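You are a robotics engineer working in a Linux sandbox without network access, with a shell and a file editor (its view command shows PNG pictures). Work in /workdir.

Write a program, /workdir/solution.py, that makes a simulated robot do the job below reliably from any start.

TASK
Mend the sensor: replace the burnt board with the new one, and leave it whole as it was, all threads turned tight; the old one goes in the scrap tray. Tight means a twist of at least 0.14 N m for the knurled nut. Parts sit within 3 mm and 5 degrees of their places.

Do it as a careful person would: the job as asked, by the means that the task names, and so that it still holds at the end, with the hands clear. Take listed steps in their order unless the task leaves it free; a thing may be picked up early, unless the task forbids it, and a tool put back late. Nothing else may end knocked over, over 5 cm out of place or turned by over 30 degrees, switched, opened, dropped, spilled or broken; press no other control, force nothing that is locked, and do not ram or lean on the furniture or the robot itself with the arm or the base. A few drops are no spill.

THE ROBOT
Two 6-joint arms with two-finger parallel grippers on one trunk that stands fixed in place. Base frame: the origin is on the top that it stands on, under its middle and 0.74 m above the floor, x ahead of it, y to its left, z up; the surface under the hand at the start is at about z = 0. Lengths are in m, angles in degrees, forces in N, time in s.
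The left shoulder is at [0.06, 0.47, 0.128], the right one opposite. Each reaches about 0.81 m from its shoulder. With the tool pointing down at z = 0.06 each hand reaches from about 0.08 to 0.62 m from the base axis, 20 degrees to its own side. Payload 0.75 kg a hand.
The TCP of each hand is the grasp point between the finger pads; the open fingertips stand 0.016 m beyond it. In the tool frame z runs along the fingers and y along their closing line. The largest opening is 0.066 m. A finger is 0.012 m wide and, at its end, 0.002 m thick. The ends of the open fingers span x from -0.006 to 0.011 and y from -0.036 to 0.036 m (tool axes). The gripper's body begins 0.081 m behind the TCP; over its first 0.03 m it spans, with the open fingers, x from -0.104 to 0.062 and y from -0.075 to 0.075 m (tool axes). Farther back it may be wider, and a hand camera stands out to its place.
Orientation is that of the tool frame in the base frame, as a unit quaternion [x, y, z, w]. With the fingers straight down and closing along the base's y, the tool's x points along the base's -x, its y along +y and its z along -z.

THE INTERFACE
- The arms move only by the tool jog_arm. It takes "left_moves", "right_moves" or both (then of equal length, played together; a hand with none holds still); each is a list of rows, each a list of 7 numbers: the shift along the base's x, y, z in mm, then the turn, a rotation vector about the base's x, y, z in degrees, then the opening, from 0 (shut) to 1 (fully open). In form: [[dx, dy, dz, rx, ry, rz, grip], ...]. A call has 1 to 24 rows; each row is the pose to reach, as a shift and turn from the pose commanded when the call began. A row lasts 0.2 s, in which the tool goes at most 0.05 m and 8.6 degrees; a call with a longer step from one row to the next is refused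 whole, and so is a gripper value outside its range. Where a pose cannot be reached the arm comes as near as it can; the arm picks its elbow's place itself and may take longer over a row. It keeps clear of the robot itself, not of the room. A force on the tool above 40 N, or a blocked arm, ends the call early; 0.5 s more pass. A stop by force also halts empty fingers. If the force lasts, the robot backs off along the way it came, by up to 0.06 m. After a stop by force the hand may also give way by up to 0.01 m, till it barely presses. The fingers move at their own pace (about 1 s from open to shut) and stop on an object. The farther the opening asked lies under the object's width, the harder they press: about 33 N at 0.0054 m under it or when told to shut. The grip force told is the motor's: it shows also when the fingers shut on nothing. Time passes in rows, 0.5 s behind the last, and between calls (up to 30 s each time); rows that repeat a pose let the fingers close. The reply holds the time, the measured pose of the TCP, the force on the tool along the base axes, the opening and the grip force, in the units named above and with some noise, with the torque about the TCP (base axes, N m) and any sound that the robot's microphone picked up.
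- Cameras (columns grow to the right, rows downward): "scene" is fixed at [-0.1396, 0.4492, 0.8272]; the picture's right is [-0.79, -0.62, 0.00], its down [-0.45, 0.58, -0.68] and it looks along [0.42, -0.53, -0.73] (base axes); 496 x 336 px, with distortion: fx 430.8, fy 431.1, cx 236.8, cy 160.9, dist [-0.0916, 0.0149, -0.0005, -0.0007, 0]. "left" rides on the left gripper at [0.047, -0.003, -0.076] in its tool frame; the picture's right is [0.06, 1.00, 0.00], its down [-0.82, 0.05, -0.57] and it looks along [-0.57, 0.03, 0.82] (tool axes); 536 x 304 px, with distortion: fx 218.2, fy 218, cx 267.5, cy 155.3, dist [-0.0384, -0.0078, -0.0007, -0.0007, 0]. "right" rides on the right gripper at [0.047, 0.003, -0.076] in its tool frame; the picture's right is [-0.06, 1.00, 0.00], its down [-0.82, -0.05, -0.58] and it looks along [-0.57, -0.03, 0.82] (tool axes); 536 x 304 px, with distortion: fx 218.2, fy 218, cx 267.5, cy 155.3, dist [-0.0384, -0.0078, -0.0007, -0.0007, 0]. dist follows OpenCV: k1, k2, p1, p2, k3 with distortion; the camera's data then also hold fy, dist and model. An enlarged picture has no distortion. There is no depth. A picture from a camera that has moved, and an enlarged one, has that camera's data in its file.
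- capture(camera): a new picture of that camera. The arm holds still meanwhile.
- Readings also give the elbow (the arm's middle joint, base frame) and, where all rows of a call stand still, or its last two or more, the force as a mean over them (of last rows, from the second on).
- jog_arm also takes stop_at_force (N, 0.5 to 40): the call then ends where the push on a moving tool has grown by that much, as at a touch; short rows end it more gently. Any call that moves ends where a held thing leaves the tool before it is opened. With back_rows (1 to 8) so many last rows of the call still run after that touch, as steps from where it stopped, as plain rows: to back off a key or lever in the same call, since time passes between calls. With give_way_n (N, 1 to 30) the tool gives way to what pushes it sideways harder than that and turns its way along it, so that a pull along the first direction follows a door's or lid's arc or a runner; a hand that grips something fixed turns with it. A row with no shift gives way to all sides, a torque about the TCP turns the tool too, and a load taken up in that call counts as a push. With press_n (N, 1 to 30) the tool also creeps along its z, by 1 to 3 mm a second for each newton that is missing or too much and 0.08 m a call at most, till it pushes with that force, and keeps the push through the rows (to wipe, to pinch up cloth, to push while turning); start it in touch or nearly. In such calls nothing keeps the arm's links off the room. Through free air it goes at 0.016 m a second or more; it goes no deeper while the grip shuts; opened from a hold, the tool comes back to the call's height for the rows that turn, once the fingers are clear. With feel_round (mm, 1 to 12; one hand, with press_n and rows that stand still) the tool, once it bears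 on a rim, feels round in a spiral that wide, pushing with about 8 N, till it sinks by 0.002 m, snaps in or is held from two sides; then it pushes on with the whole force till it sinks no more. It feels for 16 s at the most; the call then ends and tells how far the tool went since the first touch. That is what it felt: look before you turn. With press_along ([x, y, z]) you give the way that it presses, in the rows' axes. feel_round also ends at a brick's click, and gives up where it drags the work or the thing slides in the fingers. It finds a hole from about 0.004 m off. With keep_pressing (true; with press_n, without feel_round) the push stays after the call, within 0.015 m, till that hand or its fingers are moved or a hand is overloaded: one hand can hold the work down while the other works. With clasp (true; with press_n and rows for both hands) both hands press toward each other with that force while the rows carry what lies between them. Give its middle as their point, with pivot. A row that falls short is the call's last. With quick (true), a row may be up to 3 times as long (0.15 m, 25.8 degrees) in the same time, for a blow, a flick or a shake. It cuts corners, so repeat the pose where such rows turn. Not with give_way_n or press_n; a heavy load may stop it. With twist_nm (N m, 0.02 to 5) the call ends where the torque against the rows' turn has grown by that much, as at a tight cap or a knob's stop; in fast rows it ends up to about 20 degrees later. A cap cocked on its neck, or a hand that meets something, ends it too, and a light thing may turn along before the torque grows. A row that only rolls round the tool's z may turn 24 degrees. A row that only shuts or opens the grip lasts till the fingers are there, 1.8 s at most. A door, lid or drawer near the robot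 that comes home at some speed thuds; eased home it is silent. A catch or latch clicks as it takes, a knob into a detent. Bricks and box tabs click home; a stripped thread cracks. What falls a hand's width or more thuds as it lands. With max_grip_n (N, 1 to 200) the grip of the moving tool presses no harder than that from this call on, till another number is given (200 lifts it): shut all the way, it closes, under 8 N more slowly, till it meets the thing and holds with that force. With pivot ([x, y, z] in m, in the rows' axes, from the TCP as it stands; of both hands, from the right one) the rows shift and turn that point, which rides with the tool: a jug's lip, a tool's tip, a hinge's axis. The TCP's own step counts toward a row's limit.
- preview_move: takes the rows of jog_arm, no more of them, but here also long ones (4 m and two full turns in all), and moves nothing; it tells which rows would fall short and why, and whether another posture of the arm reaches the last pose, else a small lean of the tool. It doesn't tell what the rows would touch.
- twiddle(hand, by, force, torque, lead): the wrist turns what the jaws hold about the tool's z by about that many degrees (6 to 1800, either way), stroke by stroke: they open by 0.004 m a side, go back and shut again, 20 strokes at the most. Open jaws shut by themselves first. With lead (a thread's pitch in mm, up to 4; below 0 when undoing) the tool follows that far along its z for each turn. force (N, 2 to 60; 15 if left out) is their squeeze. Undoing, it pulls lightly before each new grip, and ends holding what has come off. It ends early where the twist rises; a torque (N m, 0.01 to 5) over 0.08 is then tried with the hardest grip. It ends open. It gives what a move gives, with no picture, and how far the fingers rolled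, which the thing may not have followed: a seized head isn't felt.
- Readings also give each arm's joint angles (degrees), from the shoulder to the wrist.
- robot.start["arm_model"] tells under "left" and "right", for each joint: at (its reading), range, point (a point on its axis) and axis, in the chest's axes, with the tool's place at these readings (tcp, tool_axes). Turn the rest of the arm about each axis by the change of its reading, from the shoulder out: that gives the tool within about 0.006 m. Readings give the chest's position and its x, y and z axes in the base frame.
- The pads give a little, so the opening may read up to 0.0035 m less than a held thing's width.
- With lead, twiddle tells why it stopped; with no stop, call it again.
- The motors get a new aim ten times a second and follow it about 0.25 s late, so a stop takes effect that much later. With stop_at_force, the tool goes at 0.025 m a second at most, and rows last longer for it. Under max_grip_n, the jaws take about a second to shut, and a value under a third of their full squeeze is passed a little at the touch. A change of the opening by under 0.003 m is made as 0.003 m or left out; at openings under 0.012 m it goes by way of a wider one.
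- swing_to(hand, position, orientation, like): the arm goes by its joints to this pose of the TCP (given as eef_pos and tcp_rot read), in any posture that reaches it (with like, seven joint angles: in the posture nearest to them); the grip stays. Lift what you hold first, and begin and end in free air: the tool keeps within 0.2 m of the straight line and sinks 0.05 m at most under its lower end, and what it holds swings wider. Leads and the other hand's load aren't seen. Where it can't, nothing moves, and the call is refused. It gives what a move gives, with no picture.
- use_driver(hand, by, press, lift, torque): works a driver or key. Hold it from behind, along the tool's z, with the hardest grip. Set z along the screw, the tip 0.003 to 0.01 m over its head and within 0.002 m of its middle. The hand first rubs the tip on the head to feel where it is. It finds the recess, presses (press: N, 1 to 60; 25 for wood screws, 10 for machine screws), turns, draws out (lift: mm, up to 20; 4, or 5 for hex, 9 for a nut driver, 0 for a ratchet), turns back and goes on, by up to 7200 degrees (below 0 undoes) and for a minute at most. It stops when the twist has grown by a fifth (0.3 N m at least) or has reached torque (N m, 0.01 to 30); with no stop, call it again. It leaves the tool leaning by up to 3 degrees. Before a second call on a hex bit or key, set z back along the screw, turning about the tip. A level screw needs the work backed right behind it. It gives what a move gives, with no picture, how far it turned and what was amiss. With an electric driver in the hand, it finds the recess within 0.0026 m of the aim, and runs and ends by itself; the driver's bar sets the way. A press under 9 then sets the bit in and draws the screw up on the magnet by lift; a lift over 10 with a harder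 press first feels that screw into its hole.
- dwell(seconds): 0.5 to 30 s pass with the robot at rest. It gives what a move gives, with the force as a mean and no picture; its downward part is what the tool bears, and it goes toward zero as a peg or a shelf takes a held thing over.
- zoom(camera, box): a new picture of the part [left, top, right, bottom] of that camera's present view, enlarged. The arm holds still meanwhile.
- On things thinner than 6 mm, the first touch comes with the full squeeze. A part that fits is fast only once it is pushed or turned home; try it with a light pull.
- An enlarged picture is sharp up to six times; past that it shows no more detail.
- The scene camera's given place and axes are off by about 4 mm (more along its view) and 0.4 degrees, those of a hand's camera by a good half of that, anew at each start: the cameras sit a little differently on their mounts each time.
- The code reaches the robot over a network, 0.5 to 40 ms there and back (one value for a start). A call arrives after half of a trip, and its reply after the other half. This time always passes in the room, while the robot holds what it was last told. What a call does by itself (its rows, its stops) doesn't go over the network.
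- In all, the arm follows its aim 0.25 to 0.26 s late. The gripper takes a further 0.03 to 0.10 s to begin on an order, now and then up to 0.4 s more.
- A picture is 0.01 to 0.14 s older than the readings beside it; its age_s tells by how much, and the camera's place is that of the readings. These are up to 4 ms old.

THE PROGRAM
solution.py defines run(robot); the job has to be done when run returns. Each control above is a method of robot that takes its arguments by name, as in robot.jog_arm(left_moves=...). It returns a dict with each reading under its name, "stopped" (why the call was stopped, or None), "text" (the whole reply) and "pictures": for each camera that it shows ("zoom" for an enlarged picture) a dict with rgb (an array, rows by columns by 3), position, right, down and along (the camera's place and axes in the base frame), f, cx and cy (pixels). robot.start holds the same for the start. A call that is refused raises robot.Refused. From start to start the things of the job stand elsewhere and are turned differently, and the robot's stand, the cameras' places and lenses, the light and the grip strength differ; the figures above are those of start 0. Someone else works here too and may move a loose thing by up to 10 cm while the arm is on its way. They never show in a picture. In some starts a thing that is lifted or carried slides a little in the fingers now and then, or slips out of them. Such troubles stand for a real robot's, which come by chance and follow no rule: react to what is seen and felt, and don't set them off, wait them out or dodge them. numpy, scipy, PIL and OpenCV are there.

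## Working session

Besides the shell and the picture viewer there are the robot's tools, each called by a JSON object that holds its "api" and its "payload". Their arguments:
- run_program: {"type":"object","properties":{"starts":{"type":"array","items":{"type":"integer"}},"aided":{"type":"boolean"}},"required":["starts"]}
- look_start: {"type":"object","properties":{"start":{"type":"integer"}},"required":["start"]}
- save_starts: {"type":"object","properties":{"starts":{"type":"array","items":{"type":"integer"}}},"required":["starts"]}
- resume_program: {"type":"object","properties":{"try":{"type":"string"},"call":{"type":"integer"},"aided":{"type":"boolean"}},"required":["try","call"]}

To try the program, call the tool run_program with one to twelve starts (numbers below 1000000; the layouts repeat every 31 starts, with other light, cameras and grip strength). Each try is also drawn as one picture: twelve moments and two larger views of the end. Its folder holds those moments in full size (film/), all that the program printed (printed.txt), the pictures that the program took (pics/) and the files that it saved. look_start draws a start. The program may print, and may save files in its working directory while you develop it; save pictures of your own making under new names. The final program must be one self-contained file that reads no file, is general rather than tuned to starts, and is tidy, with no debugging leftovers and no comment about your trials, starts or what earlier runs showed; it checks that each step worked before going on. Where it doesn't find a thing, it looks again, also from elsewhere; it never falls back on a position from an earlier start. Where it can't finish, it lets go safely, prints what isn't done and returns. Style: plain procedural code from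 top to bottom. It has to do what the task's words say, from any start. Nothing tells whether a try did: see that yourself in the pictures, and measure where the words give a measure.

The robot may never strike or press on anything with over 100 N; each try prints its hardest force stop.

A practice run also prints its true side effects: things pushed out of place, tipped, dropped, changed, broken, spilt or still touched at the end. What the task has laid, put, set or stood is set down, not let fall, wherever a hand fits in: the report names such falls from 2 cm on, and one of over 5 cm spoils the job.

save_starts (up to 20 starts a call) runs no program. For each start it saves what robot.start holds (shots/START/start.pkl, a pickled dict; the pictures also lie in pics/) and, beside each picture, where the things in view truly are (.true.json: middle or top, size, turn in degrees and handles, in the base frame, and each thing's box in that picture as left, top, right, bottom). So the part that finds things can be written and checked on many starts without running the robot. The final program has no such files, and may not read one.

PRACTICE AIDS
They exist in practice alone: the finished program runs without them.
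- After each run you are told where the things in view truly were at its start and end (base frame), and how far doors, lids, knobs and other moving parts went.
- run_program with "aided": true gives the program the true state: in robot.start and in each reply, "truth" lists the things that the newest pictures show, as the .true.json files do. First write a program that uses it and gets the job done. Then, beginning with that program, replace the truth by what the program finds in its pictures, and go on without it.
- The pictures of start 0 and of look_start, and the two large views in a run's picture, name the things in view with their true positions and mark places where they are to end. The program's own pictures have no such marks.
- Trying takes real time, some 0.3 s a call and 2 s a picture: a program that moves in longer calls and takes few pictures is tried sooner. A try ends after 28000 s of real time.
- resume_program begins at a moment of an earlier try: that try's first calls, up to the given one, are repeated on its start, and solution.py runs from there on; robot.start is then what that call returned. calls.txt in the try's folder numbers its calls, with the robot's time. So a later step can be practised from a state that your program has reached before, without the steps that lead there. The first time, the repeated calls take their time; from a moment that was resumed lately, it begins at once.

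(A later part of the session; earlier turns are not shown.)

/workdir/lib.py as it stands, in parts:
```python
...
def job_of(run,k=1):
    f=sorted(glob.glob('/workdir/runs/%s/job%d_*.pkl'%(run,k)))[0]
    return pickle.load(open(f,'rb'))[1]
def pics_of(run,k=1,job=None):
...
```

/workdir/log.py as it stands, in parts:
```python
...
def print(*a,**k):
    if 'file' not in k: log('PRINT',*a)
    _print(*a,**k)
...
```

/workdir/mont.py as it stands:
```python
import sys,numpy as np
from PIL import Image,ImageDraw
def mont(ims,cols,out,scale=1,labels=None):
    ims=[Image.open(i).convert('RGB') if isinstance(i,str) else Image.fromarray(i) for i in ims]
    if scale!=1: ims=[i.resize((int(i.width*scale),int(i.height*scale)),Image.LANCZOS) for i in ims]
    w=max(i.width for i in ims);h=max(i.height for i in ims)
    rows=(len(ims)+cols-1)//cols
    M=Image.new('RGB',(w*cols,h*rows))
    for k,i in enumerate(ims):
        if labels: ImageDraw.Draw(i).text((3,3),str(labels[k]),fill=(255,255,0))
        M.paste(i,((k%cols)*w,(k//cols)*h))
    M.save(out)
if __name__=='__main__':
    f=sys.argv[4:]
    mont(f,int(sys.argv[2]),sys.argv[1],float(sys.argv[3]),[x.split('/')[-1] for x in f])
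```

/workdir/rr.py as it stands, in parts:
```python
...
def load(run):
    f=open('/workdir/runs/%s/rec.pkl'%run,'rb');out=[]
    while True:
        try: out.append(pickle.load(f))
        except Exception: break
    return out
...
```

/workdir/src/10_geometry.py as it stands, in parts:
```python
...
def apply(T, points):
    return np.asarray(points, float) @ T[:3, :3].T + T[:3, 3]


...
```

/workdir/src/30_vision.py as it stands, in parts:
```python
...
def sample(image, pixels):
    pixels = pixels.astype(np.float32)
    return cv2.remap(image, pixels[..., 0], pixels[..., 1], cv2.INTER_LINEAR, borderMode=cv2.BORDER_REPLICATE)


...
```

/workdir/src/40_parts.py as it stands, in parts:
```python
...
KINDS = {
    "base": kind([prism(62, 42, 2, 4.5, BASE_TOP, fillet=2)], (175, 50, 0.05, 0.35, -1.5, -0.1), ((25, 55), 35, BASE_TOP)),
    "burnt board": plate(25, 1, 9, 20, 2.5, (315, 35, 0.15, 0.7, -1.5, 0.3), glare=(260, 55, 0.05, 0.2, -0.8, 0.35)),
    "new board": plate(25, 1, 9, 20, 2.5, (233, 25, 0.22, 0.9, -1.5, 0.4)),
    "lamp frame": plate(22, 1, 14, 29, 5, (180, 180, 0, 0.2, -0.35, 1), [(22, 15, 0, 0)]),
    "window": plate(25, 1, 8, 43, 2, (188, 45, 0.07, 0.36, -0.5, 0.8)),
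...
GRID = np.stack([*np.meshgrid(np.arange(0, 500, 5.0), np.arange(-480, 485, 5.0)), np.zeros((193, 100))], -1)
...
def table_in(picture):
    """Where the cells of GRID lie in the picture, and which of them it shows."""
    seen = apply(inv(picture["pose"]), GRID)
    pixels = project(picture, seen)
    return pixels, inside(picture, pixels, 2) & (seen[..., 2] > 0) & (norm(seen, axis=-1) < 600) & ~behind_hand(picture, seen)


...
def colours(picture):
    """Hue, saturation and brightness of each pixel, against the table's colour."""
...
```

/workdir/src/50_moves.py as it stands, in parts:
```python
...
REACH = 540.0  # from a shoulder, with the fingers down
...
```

{"api": "run_program", "payload": {"starts": [2,7,9,20,23,6,8,10,11,12,14,15], "aided": true}}

```text
start 2: the program ran to its end; ended at 1068 s after 915 calls; force stops 0; side effects: none; picture: runs/035_start2/film.png
truly, at the start (base frame, m): sensor base middle [0.144, -0.151, 0.041], turned -133.0 degrees; board middle [0.312, 0.21, 0.008], turned -89.0 degrees; lamp frame middle [0.144, -0.151, 0.036], turned -133.0 degrees; acrylic window middle [0.144, -0.151, 0.047], turned -133.0 degrees; gel carrier middle [0.144, -0.151, 0.06], turned -133.0 degrees; sensor bezel middle [0.144, -0.151, 0.063], turned -133.0 degrees; knurled nut middle [0.171, -0.123, 0.073], turned -133.0 degrees; knurled nut middle [0.118, -0.179, 0.073], turned -133.0 degrees; burnt board middle [0.144, -0.151, 0.028], turned -133.0 degrees; scrap top [0.334, -0.361, 0.004], turned -120.0 degrees; backdrop cloth middle [0.324, 0.408, 0.02], its own corners [[0.223, 0.483, 0.005], [0.269, 0.387, 0.001], [0.374, 0.317, 0.001], [0.364, 0.528, 0.001]], 28% lying open; scrap tray middle [0.334, -0.361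, 0.013], turned -120.0 degrees
truly, at the end (base frame, m): sensor base middle [0.141, -0.154, 0.041], turned -130.0 degrees; board middle [0.141, -0.154, 0.027], turned -130.0 degrees; lamp frame middle [0.141, -0.153, 0.036], turned -130.0 degrees; acrylic window middle [0.14, -0.154, 0.047], turned -130.0 degrees; gel carrier middle [0.141, -0.154, 0.06], turned -130.0 degrees; sensor bezel middle [0.141, -0.153, 0.063], turned -130.0 degrees; knurled nut middle [0.166, -0.125, 0.073], turned 123.0 degrees; knurled nut middle [0.117, -0.183, 0.073], turned 134.0 degrees; burnt board middle [0.336, -0.357, 0.012], turned -121.0 degrees; scrap top [0.334, -0.361, 0.004], turned -120.0 degrees; backdrop cloth middle [0.324, 0.408, 0.02], its own corners [[0.223, 0.483, 0.005], [0.269, 0.387, 0.001], [0.374, 0.317, 0.001], [0.364, 0.528, 0.001]], 28% lying open; scrap tray middle [0.334, -0.361, 0.013], turned -120.0 degrees
Trying again: the near nut is not down and tight
The sensor is mended, both nuts are tight and the burnt board is in the scrap tray.

start 7: the program ran to its end; ended at 543 s after 487 calls; force stops 0; side effects: none; picture: runs/035_start7/film.png
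truly, at the start (base frame, m): sensor base middle [0.329, 0.032, 0.041], turned -89.0 degrees; board middle [0.318, 0.279, 0.008], turned -88.0 degrees; lamp frame middle [0.329, 0.032, 0.036], turned -89.0 degrees; acrylic window middle [0.329, 0.032, 0.047], turned -89.0 degrees; gel carrier middle [0.329, 0.032, 0.06], turned -89.0 degrees; sensor bezel middle [0.329, 0.032, 0.063], turned -89.0 degrees; knurled nut middle [0.329, 0.07, 0.073], turned -89.0 degrees; knurled nut middle [0.33, -0.006, 0.073], turned -89.0 degrees; burnt board middle [0.329, 0.032, 0.028], turned -89.0 degrees; scrap top [0.286, -0.228, 0.004], turned -104.0 degrees; touch sensor leaflet middle [0.557, 0.004, 0.133], turned -76.0 degrees; scrap tray middle [0.286, -0.228, 0.013], turned -104.0 degrees; backdrop cloth middle [0.324, 0.458, 0.02], its own corners [[0.223, 0.533, 0.005], [0.269, 0.437, 0.001], [0.374, 0.367, 0.001], [0.364, 0.578, 0.001]], 28% lying open
truly, at the end (base frame, m): sensor base middle [0.328, 0.027, 0.041], turned -91.0 degrees; board middle [0.318, 0.279, 0.008], turned -88.0 degrees; lamp frame middle [0.401, 0.29, 0.007], turned -88.0 degrees; acrylic window middle [0.271, 0.169, 0.004], turned -70.0 degrees; gel carrier middle [0.211, 0.018, 0.01], turned -56.0 degrees; sensor bezel middle [0.12, 0.115, 0.004], turned -79.0 degrees; knurled nut middle [0.332, 0.146, 0.007], turned -117.0 degrees; knurled nut middle [0.228, 0.098, 0.007], turned -129.0 degrees; burnt board middle [0.328, 0.027, 0.028], turned -91.0 degrees; scrap top [0.286, -0.228, 0.004], turned -104.0 degrees; scrap tray middle [0.286, -0.228, 0.013], turned -104.0 degrees
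Trying again: the gel carrier slipped from the fingers
Trying again: there is no room on the table for the burnt board
Trying again: there is no room on the table for the burnt board
Trying again: there is no room on the table for the burnt board
Trying again: there is no room on the table for the burnt board
Trying again: there is no room on the table for the burnt board
Trying again: there is no room on the table for the burnt board
Trying again: there is no room on the table for the burnt board
Stopped (too many mishaps). Not done: put the burnt board in the scrap tray; put the new board on; put the lamp frame on; put the window on; put the gel carrier on; put the bezel on; screw the near nut on; screw the far nut on; check that the near nut has stayed tight.

start 9: the program ran to its end; ended at 1121 s after 891 calls; force stops 0; side effects: none; picture: runs/035_start9/film.png
truly, at the start (base frame, m): sensor base middle [0.143, 0.142, 0.041], turned -139.0 degrees; board middle [0.29, 0.269, 0.008], turned -106.0 degrees; lamp frame middle [0.143, 0.142, 0.036], turned -139.0 degrees; acrylic window middle [0.143, 0.142, 0.047], turned -139.0 degrees; gel carrier middle [0.143, 0.142, 0.06], turned -139.0 degrees; sensor bezel middle [0.143, 0.142, 0.063], turned -139.0 degrees; knurled nut middle [0.171, 0.167, 0.073], turned -139.0 degrees; knurled nut middle [0.114, 0.117, 0.073], turned -139.0 degrees; burnt board middle [0.143, 0.142, 0.028], turned -139.0 degrees; scrap top [0.333, -0.124, 0.004], turned -83.0 degrees; backdrop cloth middle [0.324, 0.508, 0.02], its own corners [[0.223, 0.583, 0.005], [0.269, 0.487, 0.001], [0.374, 0.417, 0.001], [0.364, 0.628, 0.001]], 28% lying open; scrap tray middle [0.333, -0.124, 0.013], turned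 -83.0 degrees; touch sensor leaflet middle [0.562, 0.068, 0.133], turned -92.0 degrees
truly, at the end (base frame, m): sensor base middle [0.141, 0.143, 0.041], turned -140.0 degrees; board middle [0.141, 0.142, 0.027], turned -140.0 degrees; lamp frame middle [0.141, 0.143, 0.036], turned -140.0 degrees; acrylic window middle [0.141, 0.143, 0.047], turned -140.0 degrees; gel carrier middle [0.141, 0.143, 0.06], turned -140.0 degrees; sensor bezel middle [0.142, 0.144, 0.063], turned -139.0 degrees; knurled nut middle [0.17, 0.168, 0.073], turned 83.0 degrees; knurled nut middle [0.112, 0.119, 0.073], turned 103.0 degrees; burnt board middle [0.334, -0.123, 0.012], turned -83.0 degrees; scrap top [0.333, -0.124, 0.004], turned -83.0 degrees; backdrop cloth middle [0.324, 0.508, 0.02], its own corners [[0.223, 0.583, 0.005], [0.269, 0.487, 0.001], [0.374, 0.417, 0.001], [0.364, 0.628, 0.001]], 28% lying open
Trying again: the window slipped from the fingers
The sensor is mended, both nuts are tight and the burnt board is in the scrap tray.

start 20: the program ran to its end; ended at 1072 s after 914 calls; force stops 0; side effects: none; picture: runs/035_start20/film.png
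truly, at the start (base frame, m): sensor base middle [0.345, 0.093, 0.041], turned -76.0 degrees; board middle [0.285, 0.286, 0.008], turned -82.0 degrees; lamp frame middle [0.345, 0.093, 0.036], turned -76.0 degrees; acrylic window middle [0.345, 0.093, 0.047], turned -76.0 degrees; gel carrier middle [0.345, 0.093, 0.06], turned -76.0 degrees; sensor bezel middle [0.345, 0.093, 0.063], turned -76.0 degrees; knurled nut middle [0.336, 0.13, 0.073], turned -76.0 degrees; knurled nut middle [0.354, 0.057, 0.073], turned -76.0 degrees; burnt board middle [0.345, 0.093, 0.028], turned -76.0 degrees; scrap top [0.277, -0.201, 0.004], turned -74.0 degrees; touch sensor leaflet middle [0.548, 0.039, 0.133], turned -98.0 degrees; scrap tray middle [0.277, -0.201, 0.013], turned -74.0 degrees; backdrop cloth middle [0.324, 0.508, 0.02], its own corners [[0.223, 0.583, 0.005], [0.269, 0.487, 0.001], [0.374, 0.417, 0.001], [0.364, 0.628, 0.001]], 28% lying open
truly, at the end (base frame, m): sensor base middle [0.345, 0.094, 0.041], turned -76.0 degrees; board middle [0.345, 0.094, 0.027], turned -76.0 degrees; lamp frame middle [0.345, 0.093, 0.036], turned -76.0 degrees; acrylic window middle [0.345, 0.094, 0.047], turned -76.0 degrees; gel carrier middle [0.345, 0.094, 0.06], turned -76.0 degrees; sensor bezel middle [0.345, 0.094, 0.063], turned -76.0 degrees; knurled nut middle [0.335, 0.131, 0.073], turned 149.0 degrees; knurled nut middle [0.354, 0.057, 0.073], turned -133.0 degrees; burnt board middle [0.279, -0.2, 0.012], turned -74.0 degrees; scrap top [0.277, -0.2, 0.004], turned -74.0 degrees; backdrop cloth middle [0.324, 0.508, 0.02], its own corners [[0.223, 0.583, 0.005], [0.269, 0.487, 0.001], [0.374, 0.417, 0.001], [0.364, 0.628, 0.001]], 28% lying open;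 scrap tray middle [0.277, -0.2, 0.013], turned -74.0 degrees
Trying again: the fingers met something on their way down
The sensor is mended, both nuts are tight and the burnt board is in the scrap tray.

start 23: the program ran to its end; ended at 1180 s after 1028 calls; force stops 0; side effects: none; picture: runs/035_start23/film.png
truly, at the start (base frame, m): sensor base middle [0.359, 0.052, 0.041], turned -98.0 degrees; board middle [0.324, 0.235, 0.008], turned -97.0 degrees; lamp frame middle [0.359, 0.052, 0.036], turned -98.0 degrees; acrylic window middle [0.359, 0.052, 0.047], turned -98.0 degrees; gel carrier middle [0.359, 0.052, 0.06], turned -98.0 degrees; sensor bezel middle [0.359, 0.052, 0.063], turned -98.0 degrees; knurled nut middle [0.365, 0.089, 0.073], turned -98.0 degrees; knurled nut middle [0.354, 0.014, 0.073], turned -98.0 degrees; burnt board middle [0.359, 0.052, 0.028], turned -98.0 degrees; scrap top [0.331, -0.285, 0.004], turned -78.0 degrees; touch sensor leaflet middle [0.534, 0.041, 0.133], turned -93.0 degrees; scrap tray middle [0.331, -0.285, 0.013], turned -78.0 degrees; backdrop cloth middle [0.324, 0.458, 0.02], its own corners [[0.223, 0.533, 0.005], [0.269, 0.437, 0.001], [0.374, 0.367, 0.001], [0.364, 0.578, 0.001]], 28% lying open
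truly, at the end (base frame, m): sensor base middle [0.353, 0.051, 0.041], turned -103.0 degrees; board middle [0.354, 0.05, 0.027], turned -103.0 degrees; lamp frame middle [0.354, 0.05, 0.036], turned -103.0 degrees; acrylic window middle [0.353, 0.051, 0.047], turned -103.0 degrees; gel carrier middle [0.354, 0.05, 0.06], turned -103.0 degrees; sensor bezel middle [0.354, 0.05, 0.063], turned -103.0 degrees; knurled nut middle [0.362, 0.088, 0.073], turned 133.0 degrees; knurled nut middle [0.345, 0.014, 0.073], turned 168.0 degrees; burnt board middle [0.331, -0.285, 0.012], turned 102.0 degrees; scrap top [0.331, -0.285, 0.004], turned -78.0 degrees; scrap tray middle [0.331, -0.285, 0.013], turned -78.0 degrees
Trying again: the left arm was stopped on its way
The sensor is mended, both nuts are tight and the burnt board is in the scrap tray.

start 6: the program ran to its end; ended at 1053 s after 892 calls; force stops 0; side effects: none; picture: runs/035_start6/film.png
truly, at the start (base frame, m): sensor base middle [0.159, -0.037, 0.041], turned -143.0 degrees; board middle [0.303, 0.295, 0.008], turned -92.0 degrees; lamp frame middle [0.159, -0.037, 0.036], turned -143.0 degrees; acrylic window middle [0.159, -0.037, 0.047], turned -143.0 degrees; gel carrier middle [0.159, -0.037, 0.06], turned -143.0 degrees; sensor bezel middle [0.159, -0.037, 0.063], turned -143.0 degrees; burnt board middle [0.159, -0.037, 0.028], turned -143.0 degrees; scrap top [0.334, -0.193, 0.004], turned -60.0 degrees; touch sensor leaflet middle [0.547, 0.061, 0.133], turned -92.0 degrees; scrap tray middle [0.334, -0.193, 0.013], turned -60.0 degrees
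truly, at the end (base frame, m): sensor base middle [0.161, -0.041, 0.041], turned -143.0 degrees; board middle [0.16, -0.04, 0.027], turned -143.0 degrees; lamp frame middle [0.16, -0.04, 0.036], turned -143.0 degrees; acrylic window middle [0.16, -0.041, 0.047], turned -143.0 degrees; gel carrier middle [0.16, -0.041, 0.06], turned -143.0 degrees; sensor bezel middle [0.16, -0.041, 0.063], turned -143.0 degrees; knurled nut middle [0.191, -0.018, 0.073], turned 105.0 degrees; burnt board middle [0.333, -0.193, 0.012], turned -60.0 degrees; scrap top [0.334, -0.193, 0.004], turned -60.0 degrees; backdrop cloth middle [0.324, 0.508, 0.02], its own corners [[0.223, 0.583, 0.005], [0.269, 0.487, 0.001], [0.374, 0.417, 0.001], [0.364, 0.628, 0.001]], 28% lying open; scrap tray middle [0.334, -0.193, 0.013], turned -60.0 degrees
The sensor is mended, both nuts are tight and the burnt board is in the scrap tray.

start 8: the program ran to its end; ended at 463 s after 417 calls; force stops 0; side effects: none; picture: runs/035_start8/film.png
truly, at the start (base frame, m): sensor base middle [0.156, 0.015, 0.041], turned -130.0 degrees; board middle [0.332, 0.251, 0.008], turned -107.0 degrees; lamp frame middle [0.156, 0.015, 0.036], turned -130.0 degrees; acrylic window middle [0.156, 0.015, 0.047], turned -130.0 degrees; gel carrier middle [0.156, 0.015, 0.06], turned -130.0 degrees; sensor bezel middle [0.156, 0.015, 0.063], turned -130.0 degrees; knurled nut middle [0.18, 0.044, 0.073], turned -130.0 degrees; knurled nut middle [0.131, -0.014, 0.073], turned -130.0 degrees; burnt board middle [0.156, 0.015, 0.028], turned -130.0 degrees; scrap top [0.299, -0.201, 0.004], turned -113.0 degrees; scrap tray middle [0.299, -0.201, 0.013], turned -113.0 degrees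; touch sensor leaflet middle [0.53, 0.041, 0.133], turned -97.0 degrees
truly, at the end (base frame, m): sensor base middle [0.157, 0.014, 0.041], turned -132.0 degrees; board middle [0.332, 0.251, 0.008], turned -107.0 degrees; lamp frame middle [0.157, 0.014, 0.036], turned -132.0 degrees; acrylic window middle [0.212, -0.117, 0.004], turned -174.0 degrees; gel carrier middle [0.092, -0.116, 0.01], turned -109.0 degrees; sensor bezel middle [0.323, -0.039, 0.004], turned -121.0 degrees; knurled nut middle [0.221, -0.06, 0.007], turned -165.0 degrees; knurled nut middle [0.262, -0.022, 0.007], turned 179.0 degrees; burnt board middle [0.157, 0.014, 0.028], turned -132.0 degrees; scrap top [0.299, -0.201, 0.004], turned -113.0 degrees; backdrop cloth middle [0.324, 0.508, 0.02], its own corners [[0.223, 0.583, 0.005], [0.269, 0.487, 0.001], [0.374, 0.417, 0.001], [0.364, 0.628, 0.001]], 28% lying open; scrap tray middle [0.299, -0.201, 0.013], turned -113.0 degrees
Trying again: there is no room on the table for the lamp frame
Trying again: there is no room on the table for the lamp frame
Trying again: there is no room on the table for the lamp frame
Trying again: there is no room on the table for the lamp frame
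Trying again: there is no room on the table for the lamp frame
Trying again: there is no room on the table for the lamp frame
Trying again: there is no room on the table for the lamp frame
Stopped (too many mishaps). Not done: take the lamp frame off; put the burnt board in the scrap tray; put the new board on; put the lamp frame on; put the window on; put the gel carrier on; put the bezel on; screw the near nut on; screw the far nut on; check that the near nut has stayed tight.

start 10: the program ran to its end; ended at 474 s after 427 calls; force stops 0; side effects: none; picture: runs/035_start10/film.png
truly, at the start (base frame, m): sensor base middle [0.149, -0.041, 0.041], turned -134.0 degrees; board middle [0.291, 0.3, 0.008], turned -92.0 degrees; lamp frame middle [0.149, -0.041, 0.036], turned -134.0 degrees; acrylic window middle [0.149, -0.041, 0.047], turned -134.0 degrees; gel carrier middle [0.149, -0.041, 0.06], turned -134.0 degrees; sensor bezel middle [0.149, -0.041, 0.063], turned -134.0 degrees; knurled nut middle [0.176, -0.014, 0.073], turned -134.0 degrees; knurled nut middle [0.123, -0.069, 0.073], turned -134.0 degrees; burnt board middle [0.149, -0.041, 0.028], turned -134.0 degrees; scrap top [0.282, -0.213, 0.004], turned -100.0 degrees; touch sensor leaflet middle [0.529, 0.148, 0.133], turned -100.0 degrees; scrap tray middle [0.282, -0.213, 0.013], turned -100.0 degrees
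truly, at the end (base frame, m): sensor base middle [0.15, -0.042, 0.041], turned -135.0 degrees; board middle [0.291, 0.3, 0.008], turned -92.0 degrees; lamp frame middle [0.15, -0.042, 0.036], turned -135.0 degrees; acrylic window middle [0.41, -0.292, 0.004], turned -108.0 degrees; gel carrier middle [0.29, -0.39, 0.01], turned -160.0 degrees; sensor bezel middle [0.324, -0.051, 0.004], turned -108.0 degrees; knurled nut middle [0.252, -0.072, 0.007], turned 178.0 degrees; burnt board middle [0.15, -0.042, 0.028], turned -135.0 degrees; scrap top [0.282, -0.213, 0.004], turned -100.0 degrees; backdrop cloth middle [0.324, 0.508, 0.02], its own corners [[0.223, 0.583, 0.005], [0.269, 0.487, 0.001], [0.374, 0.417, 0.001], [0.364, 0.628, 0.001]], 28% lying open; scrap tray middle [0.282, -0.213, 0.013], turned -100.0 degrees; touch sensor leaflet middle [0.529, 0.148, 0.133], turned -100.0 degrees
Trying again: there is no room on the table for the lamp frame
Trying again: there is no room on the table for the lamp frame
Trying again: there is no room on the table for the lamp frame
Trying again: there is no room on the table for the lamp frame
Trying again: there is no room on the table for the lamp frame
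Trying again: there is no room on the table for the lamp frame
Trying again: there is no room on the table for the lamp frame
Stopped (too many mishaps). Not done: take the lamp frame off; put the burnt board in the scrap tray; put the new board on; put the lamp frame on; put the window on; put the gel carrier on; put the bezel on; screw the near nut on; screw the far nut on; check that the near nut has stayed tight.

start 11: the program ran to its end; ended at 1029 s after 903 calls; force stops 0; side effects: none; picture: runs/035_start11/film.png
truly, at the start (base frame, m): sensor base middle [0.154, -0.038, 0.041], turned -113.0 degrees; board middle [0.305, 0.312, 0.008], turned -89.0 degrees; lamp frame middle [0.154, -0.038, 0.036], turned -113.0 degrees; acrylic window middle [0.154, -0.038, 0.047], turned -113.0 degrees; gel carrier middle [0.154, -0.038, 0.06], turned -113.0 degrees; sensor bezel middle [0.154, -0.038, 0.063], turned -113.0 degrees; knurled nut middle [0.168, -0.002, 0.073], turned -113.0 degrees; knurled nut middle [0.139, -0.073, 0.073], turned -113.0 degrees; burnt board middle [0.154, -0.038, 0.028], turned -113.0 degrees; scrap top [0.288, -0.193, 0.004], turned -90.0 degrees; touch sensor leaflet middle [0.55, 0.076, 0.133], turned -107.0 degrees; scrap tray middle [0.288, -0.193, 0.013], turned -90.0 degrees
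truly, at the end (base frame, m): sensor base middle [0.154, -0.039, 0.041], turned -112.0 degrees; board middle [0.154, -0.04, 0.027], turned -112.0 degrees; lamp frame middle [0.155, -0.038, 0.036], turned -112.0 degrees; acrylic window middle [0.154, -0.04, 0.047], turned -112.0 degrees; gel carrier middle [0.154, -0.038, 0.06], turned -112.0 degrees; sensor bezel middle [0.154, -0.038, 0.063], turned -112.0 degrees; knurled nut middle [0.168, -0.004, 0.073], turned 166.0 degrees; knurled nut middle [0.14, -0.074, 0.073], turned -179.0 degrees; burnt board middle [0.288, -0.192, 0.012], turned -90.0 degrees; scrap top [0.288, -0.193, 0.004], turned -90.0 degrees; backdrop cloth middle [0.324, 0.508, 0.02], its own corners [[0.223, 0.583, 0.005], [0.269, 0.487, 0.001], [0.374, 0.417, 0.001], [0.364, 0.628, 0.001]], 28% lying open; scrap tray middle [0.288, -0.193, 0.013], turned -90.0 degrees
The sensor is mended, both nuts are tight and the burnt board is in the scrap tray.

start 12: the program ran to its end; ended at 1187 s after 1006 calls; force stops 0; side effects: none; picture: runs/035_start12/film.png
truly, at the start (base frame, m): sensor base middle [0.157, 0.077, 0.041], turned -126.0 degrees; board middle [0.32, 0.244, 0.008], turned -105.0 degrees; lamp frame middle [0.157, 0.077, 0.036], turned -126.0 degrees; acrylic window middle [0.157, 0.077, 0.047], turned -126.0 degrees; gel carrier middle [0.157, 0.077, 0.06], turned -126.0 degrees; sensor bezel middle [0.157, 0.077, 0.063], turned -126.0 degrees; knurled nut middle [0.179, 0.108, 0.073], turned -126.0 degrees; knurled nut middle [0.134, 0.046, 0.073], turned -126.0 degrees; burnt board middle [0.157, 0.077, 0.028], turned -126.0 degrees; scrap top [0.301, -0.188, 0.004], turned -129.0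 degrees; scrap tray middle [0.301, -0.188, 0.013], turned -129.0 degrees; backdrop cloth middle [0.324, 0.458, 0.02], its own corners [[0.223, 0.533, 0.005], [0.269, 0.437, 0.001], [0.374, 0.367, 0.001], [0.364, 0.578, 0.001]], 28% lying open; touch sensor leaflet middle [0.54, 0.126, 0.133], turned -89.0 degrees
truly, at the end (base frame, m): sensor base middle [0.154, 0.079, 0.041], turned -129.0 degrees; board middle [0.154, 0.078, 0.027], turned -129.0 degrees; lamp frame middle [0.154, 0.079, 0.036], turned -129.0 degrees; acrylic window middle [0.153, 0.078, 0.047], turned -129.0 degrees; gel carrier middle [0.154, 0.078, 0.06], turned -129.0 degrees; sensor bezel middle [0.154, 0.078, 0.063], turned -129.0 degrees; knurled nut middle [0.178, 0.108, 0.073], turned 128.0 degrees; knurled nut middle [0.13, 0.049, 0.073], turned 122.0 degrees; burnt board middle [0.301, -0.186, 0.012], turned -129.0 degrees; scrap top [0.299, -0.185, 0.004], turned -129.0 degrees; backdrop cloth middle [0.324, 0.458, 0.02], its own corners [[0.223, 0.533, 0.005], [0.269, 0.437, 0.001], [0.374, 0.367, 0.001], [0.364, 0.578, 0.001]], 28% lying open; scrap tray middle [0.299, -0.185, 0.013], turned -129.0 degrees
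The sensor is mended, both nuts are tight and the burnt board is in the scrap tray.

start 14: the program ran to its end; ended at 1054 s after 884 calls; force stops 0; side effects: none; picture: runs/035_start14/film.png
truly, at the start (base frame, m): sensor base middle [0.135, -0.045, 0.041], turned -103.0 degrees; board middle [0.292, 0.282, 0.008], turned -94.0 degrees; lamp frame middle [0.135, -0.045, 0.036], turned -103.0 degrees; acrylic window middle [0.135, -0.045, 0.047], turned -103.0 degrees; gel carrier middle [0.135, -0.045, 0.06], turned -103.0 degrees; sensor bezel middle [0.135, -0.045, 0.063], turned -103.0 degrees; knurled nut middle [0.144, -0.008, 0.073], turned -103.0 degrees; knurled nut middle [0.127, -0.082, 0.073], turned -103.0 degrees; burnt board middle [0.135, -0.045, 0.028], turned -103.0 degrees; scrap top [0.296, -0.206, 0.004], turned -107.0 degrees; touch sensor leaflet middle [0.518, 0.016, 0.133], turned -96.0 degrees; scrap tray middle [0.296, -0.206, 0.013], turned -107.0 degrees
truly, at the end (base frame, m): sensor base middle [0.135, -0.046, 0.041], turned -103.0 degrees; board middle [0.136, -0.046, 0.027], turned -103.0 degrees; lamp frame middle [0.136, -0.045, 0.036], turned -103.0 degrees; acrylic window middle [0.136, -0.045, 0.047], turned -104.0 degrees; gel carrier middle [0.135, -0.045, 0.06], turned -103.0 degrees; sensor bezel middle [0.136, -0.045, 0.063], turned -103.0 degrees; knurled nut middle [0.144, -0.009, 0.073], turned 179.0 degrees; knurled nut middle [0.127, -0.083, 0.073], turned -157.0 degrees; burnt board middle [0.296, -0.206, 0.012], turned -107.0 degrees; scrap top [0.296, -0.206, 0.004], turned -107.0 degrees; backdrop cloth middle [0.324, 0.508, 0.02], its own corners [[0.223, 0.583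, 0.005], [0.269, 0.487, 0.001], [0.374, 0.417, 0.001], [0.364, 0.628, 0.001]], 28% lying open; scrap tray middle [0.296, -0.206, 0.013], turned -107.0 degrees
The sensor is mended, both nuts are tight and the burnt board is in the scrap tray.

start 15: the program ran to its end; ended at 509 s after 438 calls; force stops 0; side effects: none; picture: runs/035_start15/film.png
truly, at the start (base frame, m): sensor base middle [0.296, 0.03, 0.041], turned -59.0 degrees; board middle [0.312, 0.327, 0.008], turned -97.0 degrees; lamp frame middle [0.296, 0.03, 0.036], turned -59.0 degrees; acrylic window middle [0.296, 0.03, 0.047], turned -59.0 degrees; gel carrier middle [0.296, 0.03, 0.06], turned -59.0 degrees; sensor bezel middle [0.296, 0.03, 0.063], turned -59.0 degrees; knurled nut middle [0.276, 0.062, 0.073], turned -59.0 degrees; knurled nut middle [0.315, -0.003, 0.073], turned -59.0 degrees; burnt board middle [0.296, 0.03, 0.028], turned -59.0 degrees; scrap top [0.303, -0.148, 0.004], turned -82.0 degrees; scrap tray middle [0.303, -0.148, 0.013], turned -82.0 degrees; touch sensor leaflet middle [0.539, 0.007, 0.133], turned -105.0 degrees; backdrop cloth middle [0.324, 0.508, 0.02], its own corners [[0.223, 0.583, 0.005], [0.269, 0.487, 0.001], [0.374, 0.417, 0.001], [0.364, 0.628, 0.001]], 28% lying open
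truly, at the end (base frame, m): sensor base middle [0.296, 0.03, 0.041], turned -59.0 degrees; board middle [0.312, 0.327, 0.008], turned -97.0 degrees; lamp frame middle [0.278, 0.229, 0.007], turned -17.0 degrees; acrylic window middle [0.358, 0.14, 0.004], turned -48.0 degrees; gel carrier middle [0.418, 0.3, 0.01], turned -70.0 degrees; sensor bezel middle [0.099, 0.128, 0.004], turned -83.0 degrees; knurled nut middle [0.236, 0.131, 0.007], turned -87.0 degrees; knurled nut middle [0.169, 0.129, 0.007], turned -171.0 degrees; burnt board middle [0.296, 0.03, 0.028], turned -59.0 degrees; scrap top [0.303, -0.148, 0.004], turned -82.0 degrees; backdrop cloth middle [0.324, 0.508, 0.02], its own corners [[0.223, 0.583, 0.005], [0.269, 0.487, 0.001], [0.374, 0.417, 0.001], [0.364, 0.628, 0.001]], 28% lying open; scrap tray middle [0.303, -0.148, 0.013], turned -82.0 degrees
Trying again: there is no room on the table for the burnt board
Trying again: there is no room on the table for the burnt board
Trying again: there is no room on the table for the burnt board
Trying again: there is no room on the table for the burnt board
Trying again: there is no room on the table for the burnt board
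Trying again: there is no room on the table for the burnt board
Trying again: there is no room on the table for the burnt board
Stopped (too many mishaps). Not done: put the burnt board in the scrap tray; put the new board on; put the lamp frame on; put the window on; put the gel carrier on; put the bezel on; screw the near nut on; screw the far nut on; check that the near nut has stayed tight.
```

```bash
cd /workdir; cat > t18.py <<'E'
from lib import *
import sys
def mapim(job,extra=None,S=4):
    im=np.where(job['bare'][...,None],np.uint8([220,220,200]),np.uint8([90,90,90])).transpose(1,0,2)[::-1,::-1]
    im=cv2.resize(np.ascontiguousarray(im),None,fx=S,fy=S,interpolation=cv2.INTER_NEAREST)
    def px(p): return np.c_[(480-p[:,1])/5*S+S/2,(495-p[:,0])/5*S+S/2].round().astype(np.int32)
    for n,P in job['places'].items():
        if n in job['on']: continue
        a,b=(62,42) if n=='sensor' else KINDS[n]['half']
        cv2.polylines(im,[px(apply(P,[(a,b,0),(a,-b,0),(-a,-b,0),(-a,b,0)]))],True,(255,0,0),1)
    for arm in job['arms']:
        t=np.linspace(0,2*np.pi,200);cv2.polylines(im,[px(arm['points'][0,:2]+REACH*np.c_[np.cos(t),np.sin(t)])],True,(0,0,255),1)
    return im
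if __name__=='__main__':
    ims=[];lab=[]
    for run in sys.argv[1:]:
        f=max(glob.glob('runs/%s/job*_*.pkl'%run),key=lambda f:int(f.split('job')[1].split('_')[0]) if int(f.split('job')[1].split('_')[0])<=7 else -1)
        job=pickle.load(open(f,'rb'))[1];ims.append(mapim(job));lab.append(f)
    mont(ims,2,'m.png',1,lab)
E
python3 t18.py 035_start7 035_start8 035_start10 035_start15 035_start6 035_start11; grep -h "spot" runs/035_start{7,8,10,15}/log.txt
```

```text
[54 79]  spot near nut (330.0 150.0 130.2)
[173 225]  spot far nut (230.0 100.0 114.7)
[291 371]  spot bezel (120.0 120.0 99.8)
[315 396]  spot gel carrier (210.0 10.0 123.1)
[335 414]  spot gel carrier (210.0 20.0 123.5)
[362 441]  spot window (270.0 170.0 110.1)
[386 465]  spot lamp frame (400.0 290.0 92.2)
[53 74]  spot near nut (220.0 -60.0 -111.3)
[160 207]  spot far nut (260.0 -20.0 -113.9)
[266 340]  spot bezel (320.0 -40.0 -121.1)
[291 363]  spot gel carrier (90.0 -120.0 -109.9)
[316 387]  spot window (210.0 -120.0 -173.2)
[53 72]  spot near nut (250.0 -70.0 -115.4)
[181 222]  spot far nut (90.0 -150.0 -95.4)
[275 346]  spot bezel (320.0 -50.0 -106.8)
[301 371]  spot gel carrier (290.0 -390.0 -160.8)
[326 398]  spot window (410.0 -290.0 -107.8)
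[54 78]  spot near nut (240.0 130.0 117.9)
[159 214]  spot far nut (170.0 130.0 48.0)
[270 361]  spot bezel (100.0 130.0 96.7)
[294 385]  spot gel carrier (420.0 300.0 109.7)
[316 409]  spot window (360.0 140.0 132.3)
[338 433]  spot lamp frame (280.0 230.0 162.5)
```

View /workdir/m.png

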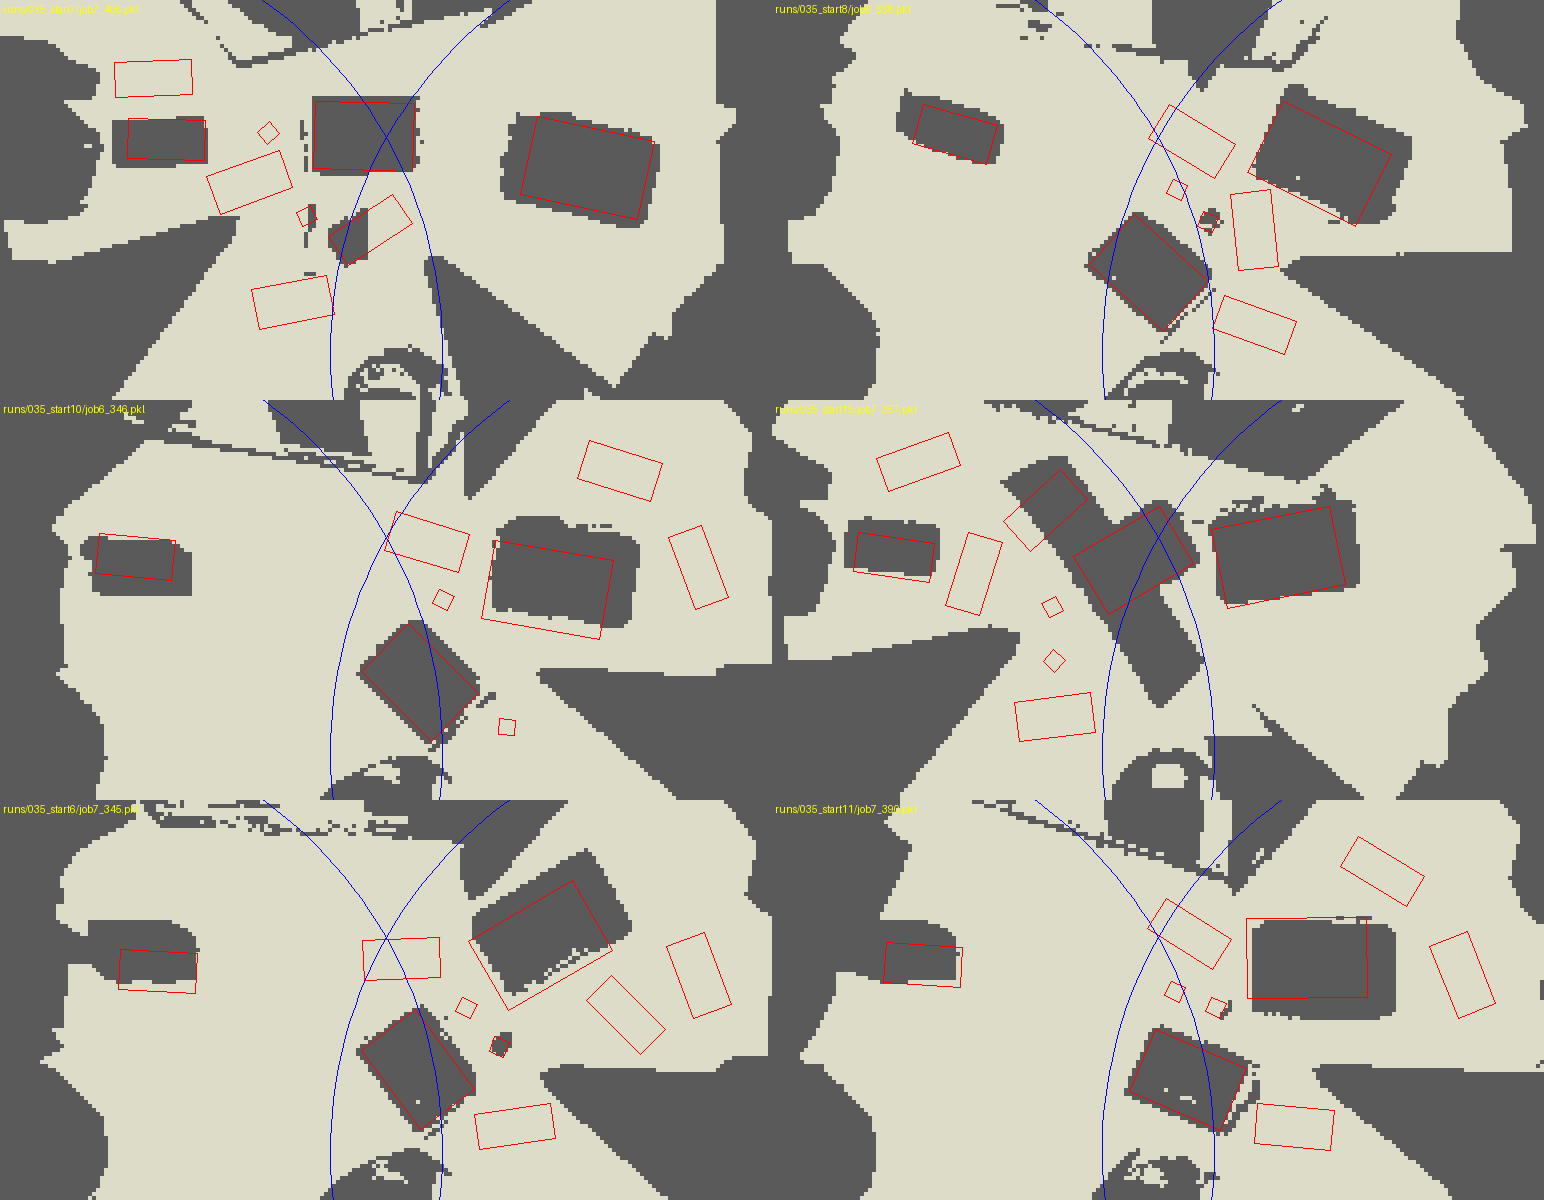

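```bash
cd /workdir && ls runs/035_start15/pics/*_left.png | head -20 | tr '\n' ' '; python3 mont.py m.png 3 1 $(ls runs/035_start15/pics/*_left.png | sed -n '1,2p;6,12p')
```

```text
runs/035_start15/pics/000_left.png runs/035_start15/pics/007_left.png runs/035_start15/pics/010_left.png runs/035_start15/pics/012_left.png runs/035_start15/pics/014_left.png runs/035_start15/pics/051_left.png runs/035_start15/pics/053_left.png runs/035_start15/pics/055_left.png runs/035_start15/pics/058_left.png runs/035_start15/pics/064_left.png runs/035_start15/pics/186_left.png runs/035_start15/pics/306_left.png runs/035_start15/pics/332_left.png runs/035_start15/pics/355_left.png runs/035_start15/pics/378_left.png runs/035_start15/pics/403_left.png runs/035_start15/pics/415_left.png runs/035_start15/pics/427_left.png runs/035_start15/pics/440_left.png runs/035_start15/pics/452_left.png 
```

View /workdir/m.png

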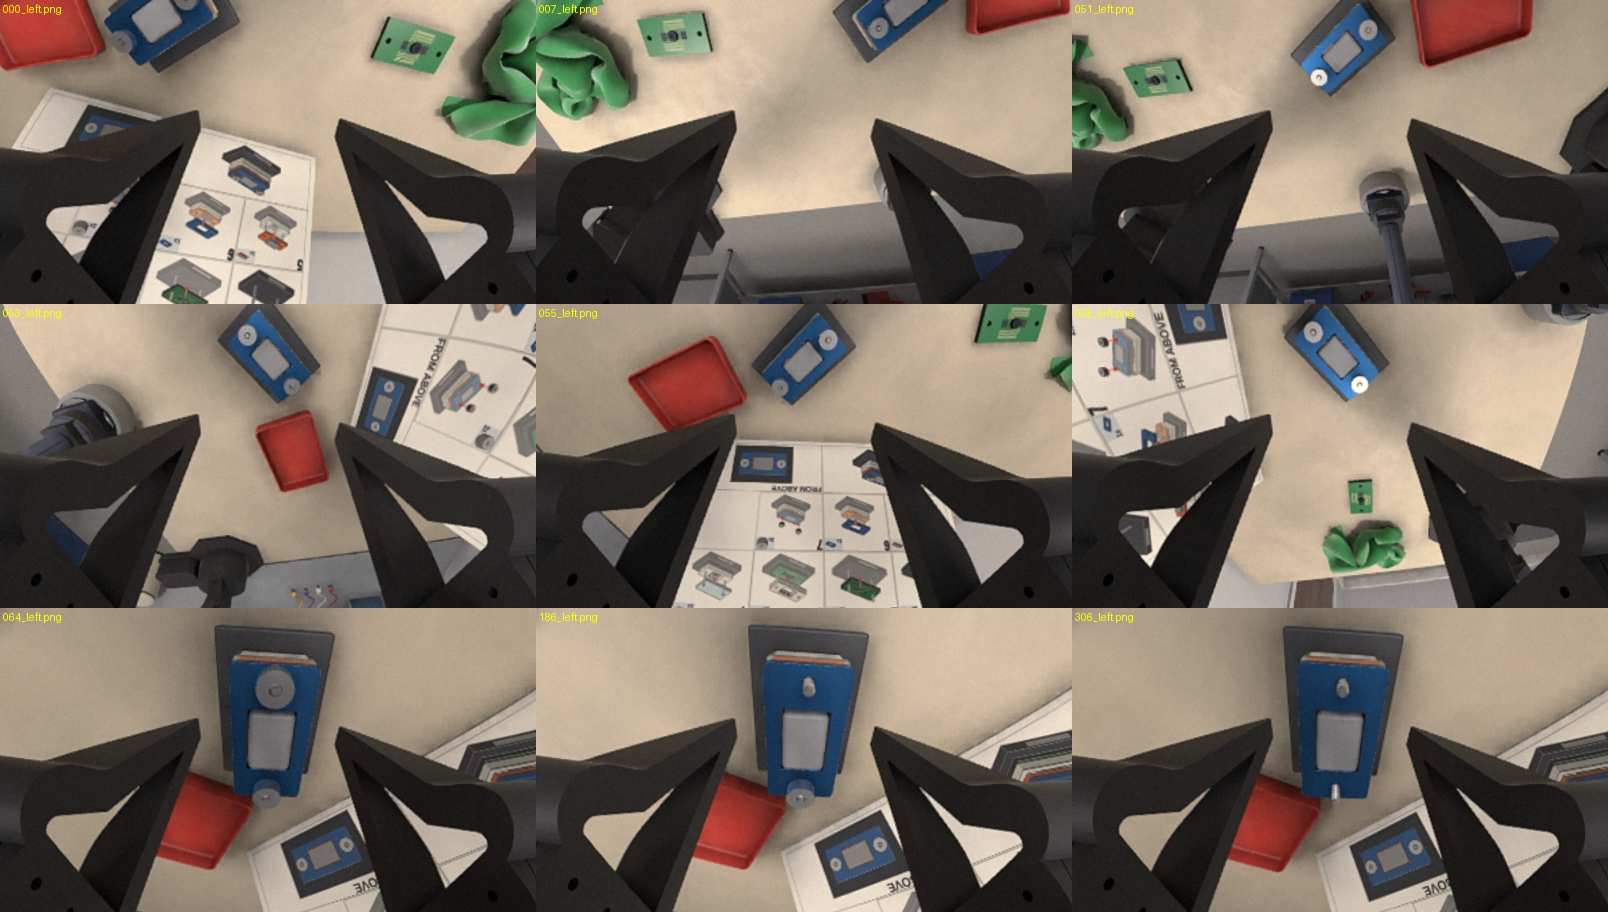

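```bash
cd /workdir && cat > t19.py <<'E'
from lib import *
import sys
run=sys.argv[1];job,P=pics_of(run,1);bare0=job_of(run,1)['bare'];ims=[];lab=[]
for k,p in P.items():
    if p.get('dist') is None or k<35: continue
    pixels,shown=table_in(p);shown&=(GRID[...,0]>60)&(GRID[...,0]<400);c=sample(p['rgb'],pixels)
    s2=shown&ndimage.binary_erosion(bare0,iterations=2)
    print(k,'h%.0f'%p['pose'][2,3],shown.sum(),np.median(c[shown],0),s2.sum(),np.median(c[s2],0))
    if k>300 and len(ims)<6:
        p['table']=np.median(c[shown],0);ims.append(p['rgb']);ims.append(np.uint8(np.dstack([np.clip(colours(p)[...,1]/0.14,0,1)*255]*3)));lab+=[k,k]
mont(ims,2,'m.png',1,lab)
E
python3 t19.py 035_start15
```

```text
43 h351 7879 [177. 160. 140.] 5449 [184. 166. 144.]
45 h348 6207 [171. 153. 133.] 4236 [181. 163. 141.]
47 h346 5153 [161. 144. 125.] 2914 [172. 155. 134.]
49 h344 5118 [198.  178.5 156. ] 3319 [206. 184. 160.]
54 h192 4818 [132. 101.  93.] 2006 [156. 140. 121.]
159 h192 4757 [152. 115. 107.] 1996 [183. 165. 143.]
270 h192 4791 [131.  97.  91.] 2033 [161. 145. 125.]
294 h191 4731 [148. 110.  97.] 1987 [169. 152. 131.]
316 h192 4748 [150. 130. 114.] 2013 [177. 159. 138.]
338 h192 4794 [141. 110.  96.] 2037 [160. 146. 127.]
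362 h192 4751 [140. 102.  89.] 1997 [167. 152. 132.]
374 h194 4650 [145.  109.5  95. ] 1954 [170. 155. 135.]
386 h194 4718 [157. 118. 104.] 1984 [183.5 167.  145. ]
398 h193 4774 [154.  115.  100.5] 2004 [180. 165. 143.]
410 h193 4715 [152. 113.  98.] 1989 [180. 164. 143.]
422 h195 4744 [144. 111.  96.] 1987 [168. 154. 133.]
434 h193 4691 [147. 109.  95.] 1982 [173. 157. 137.]
```

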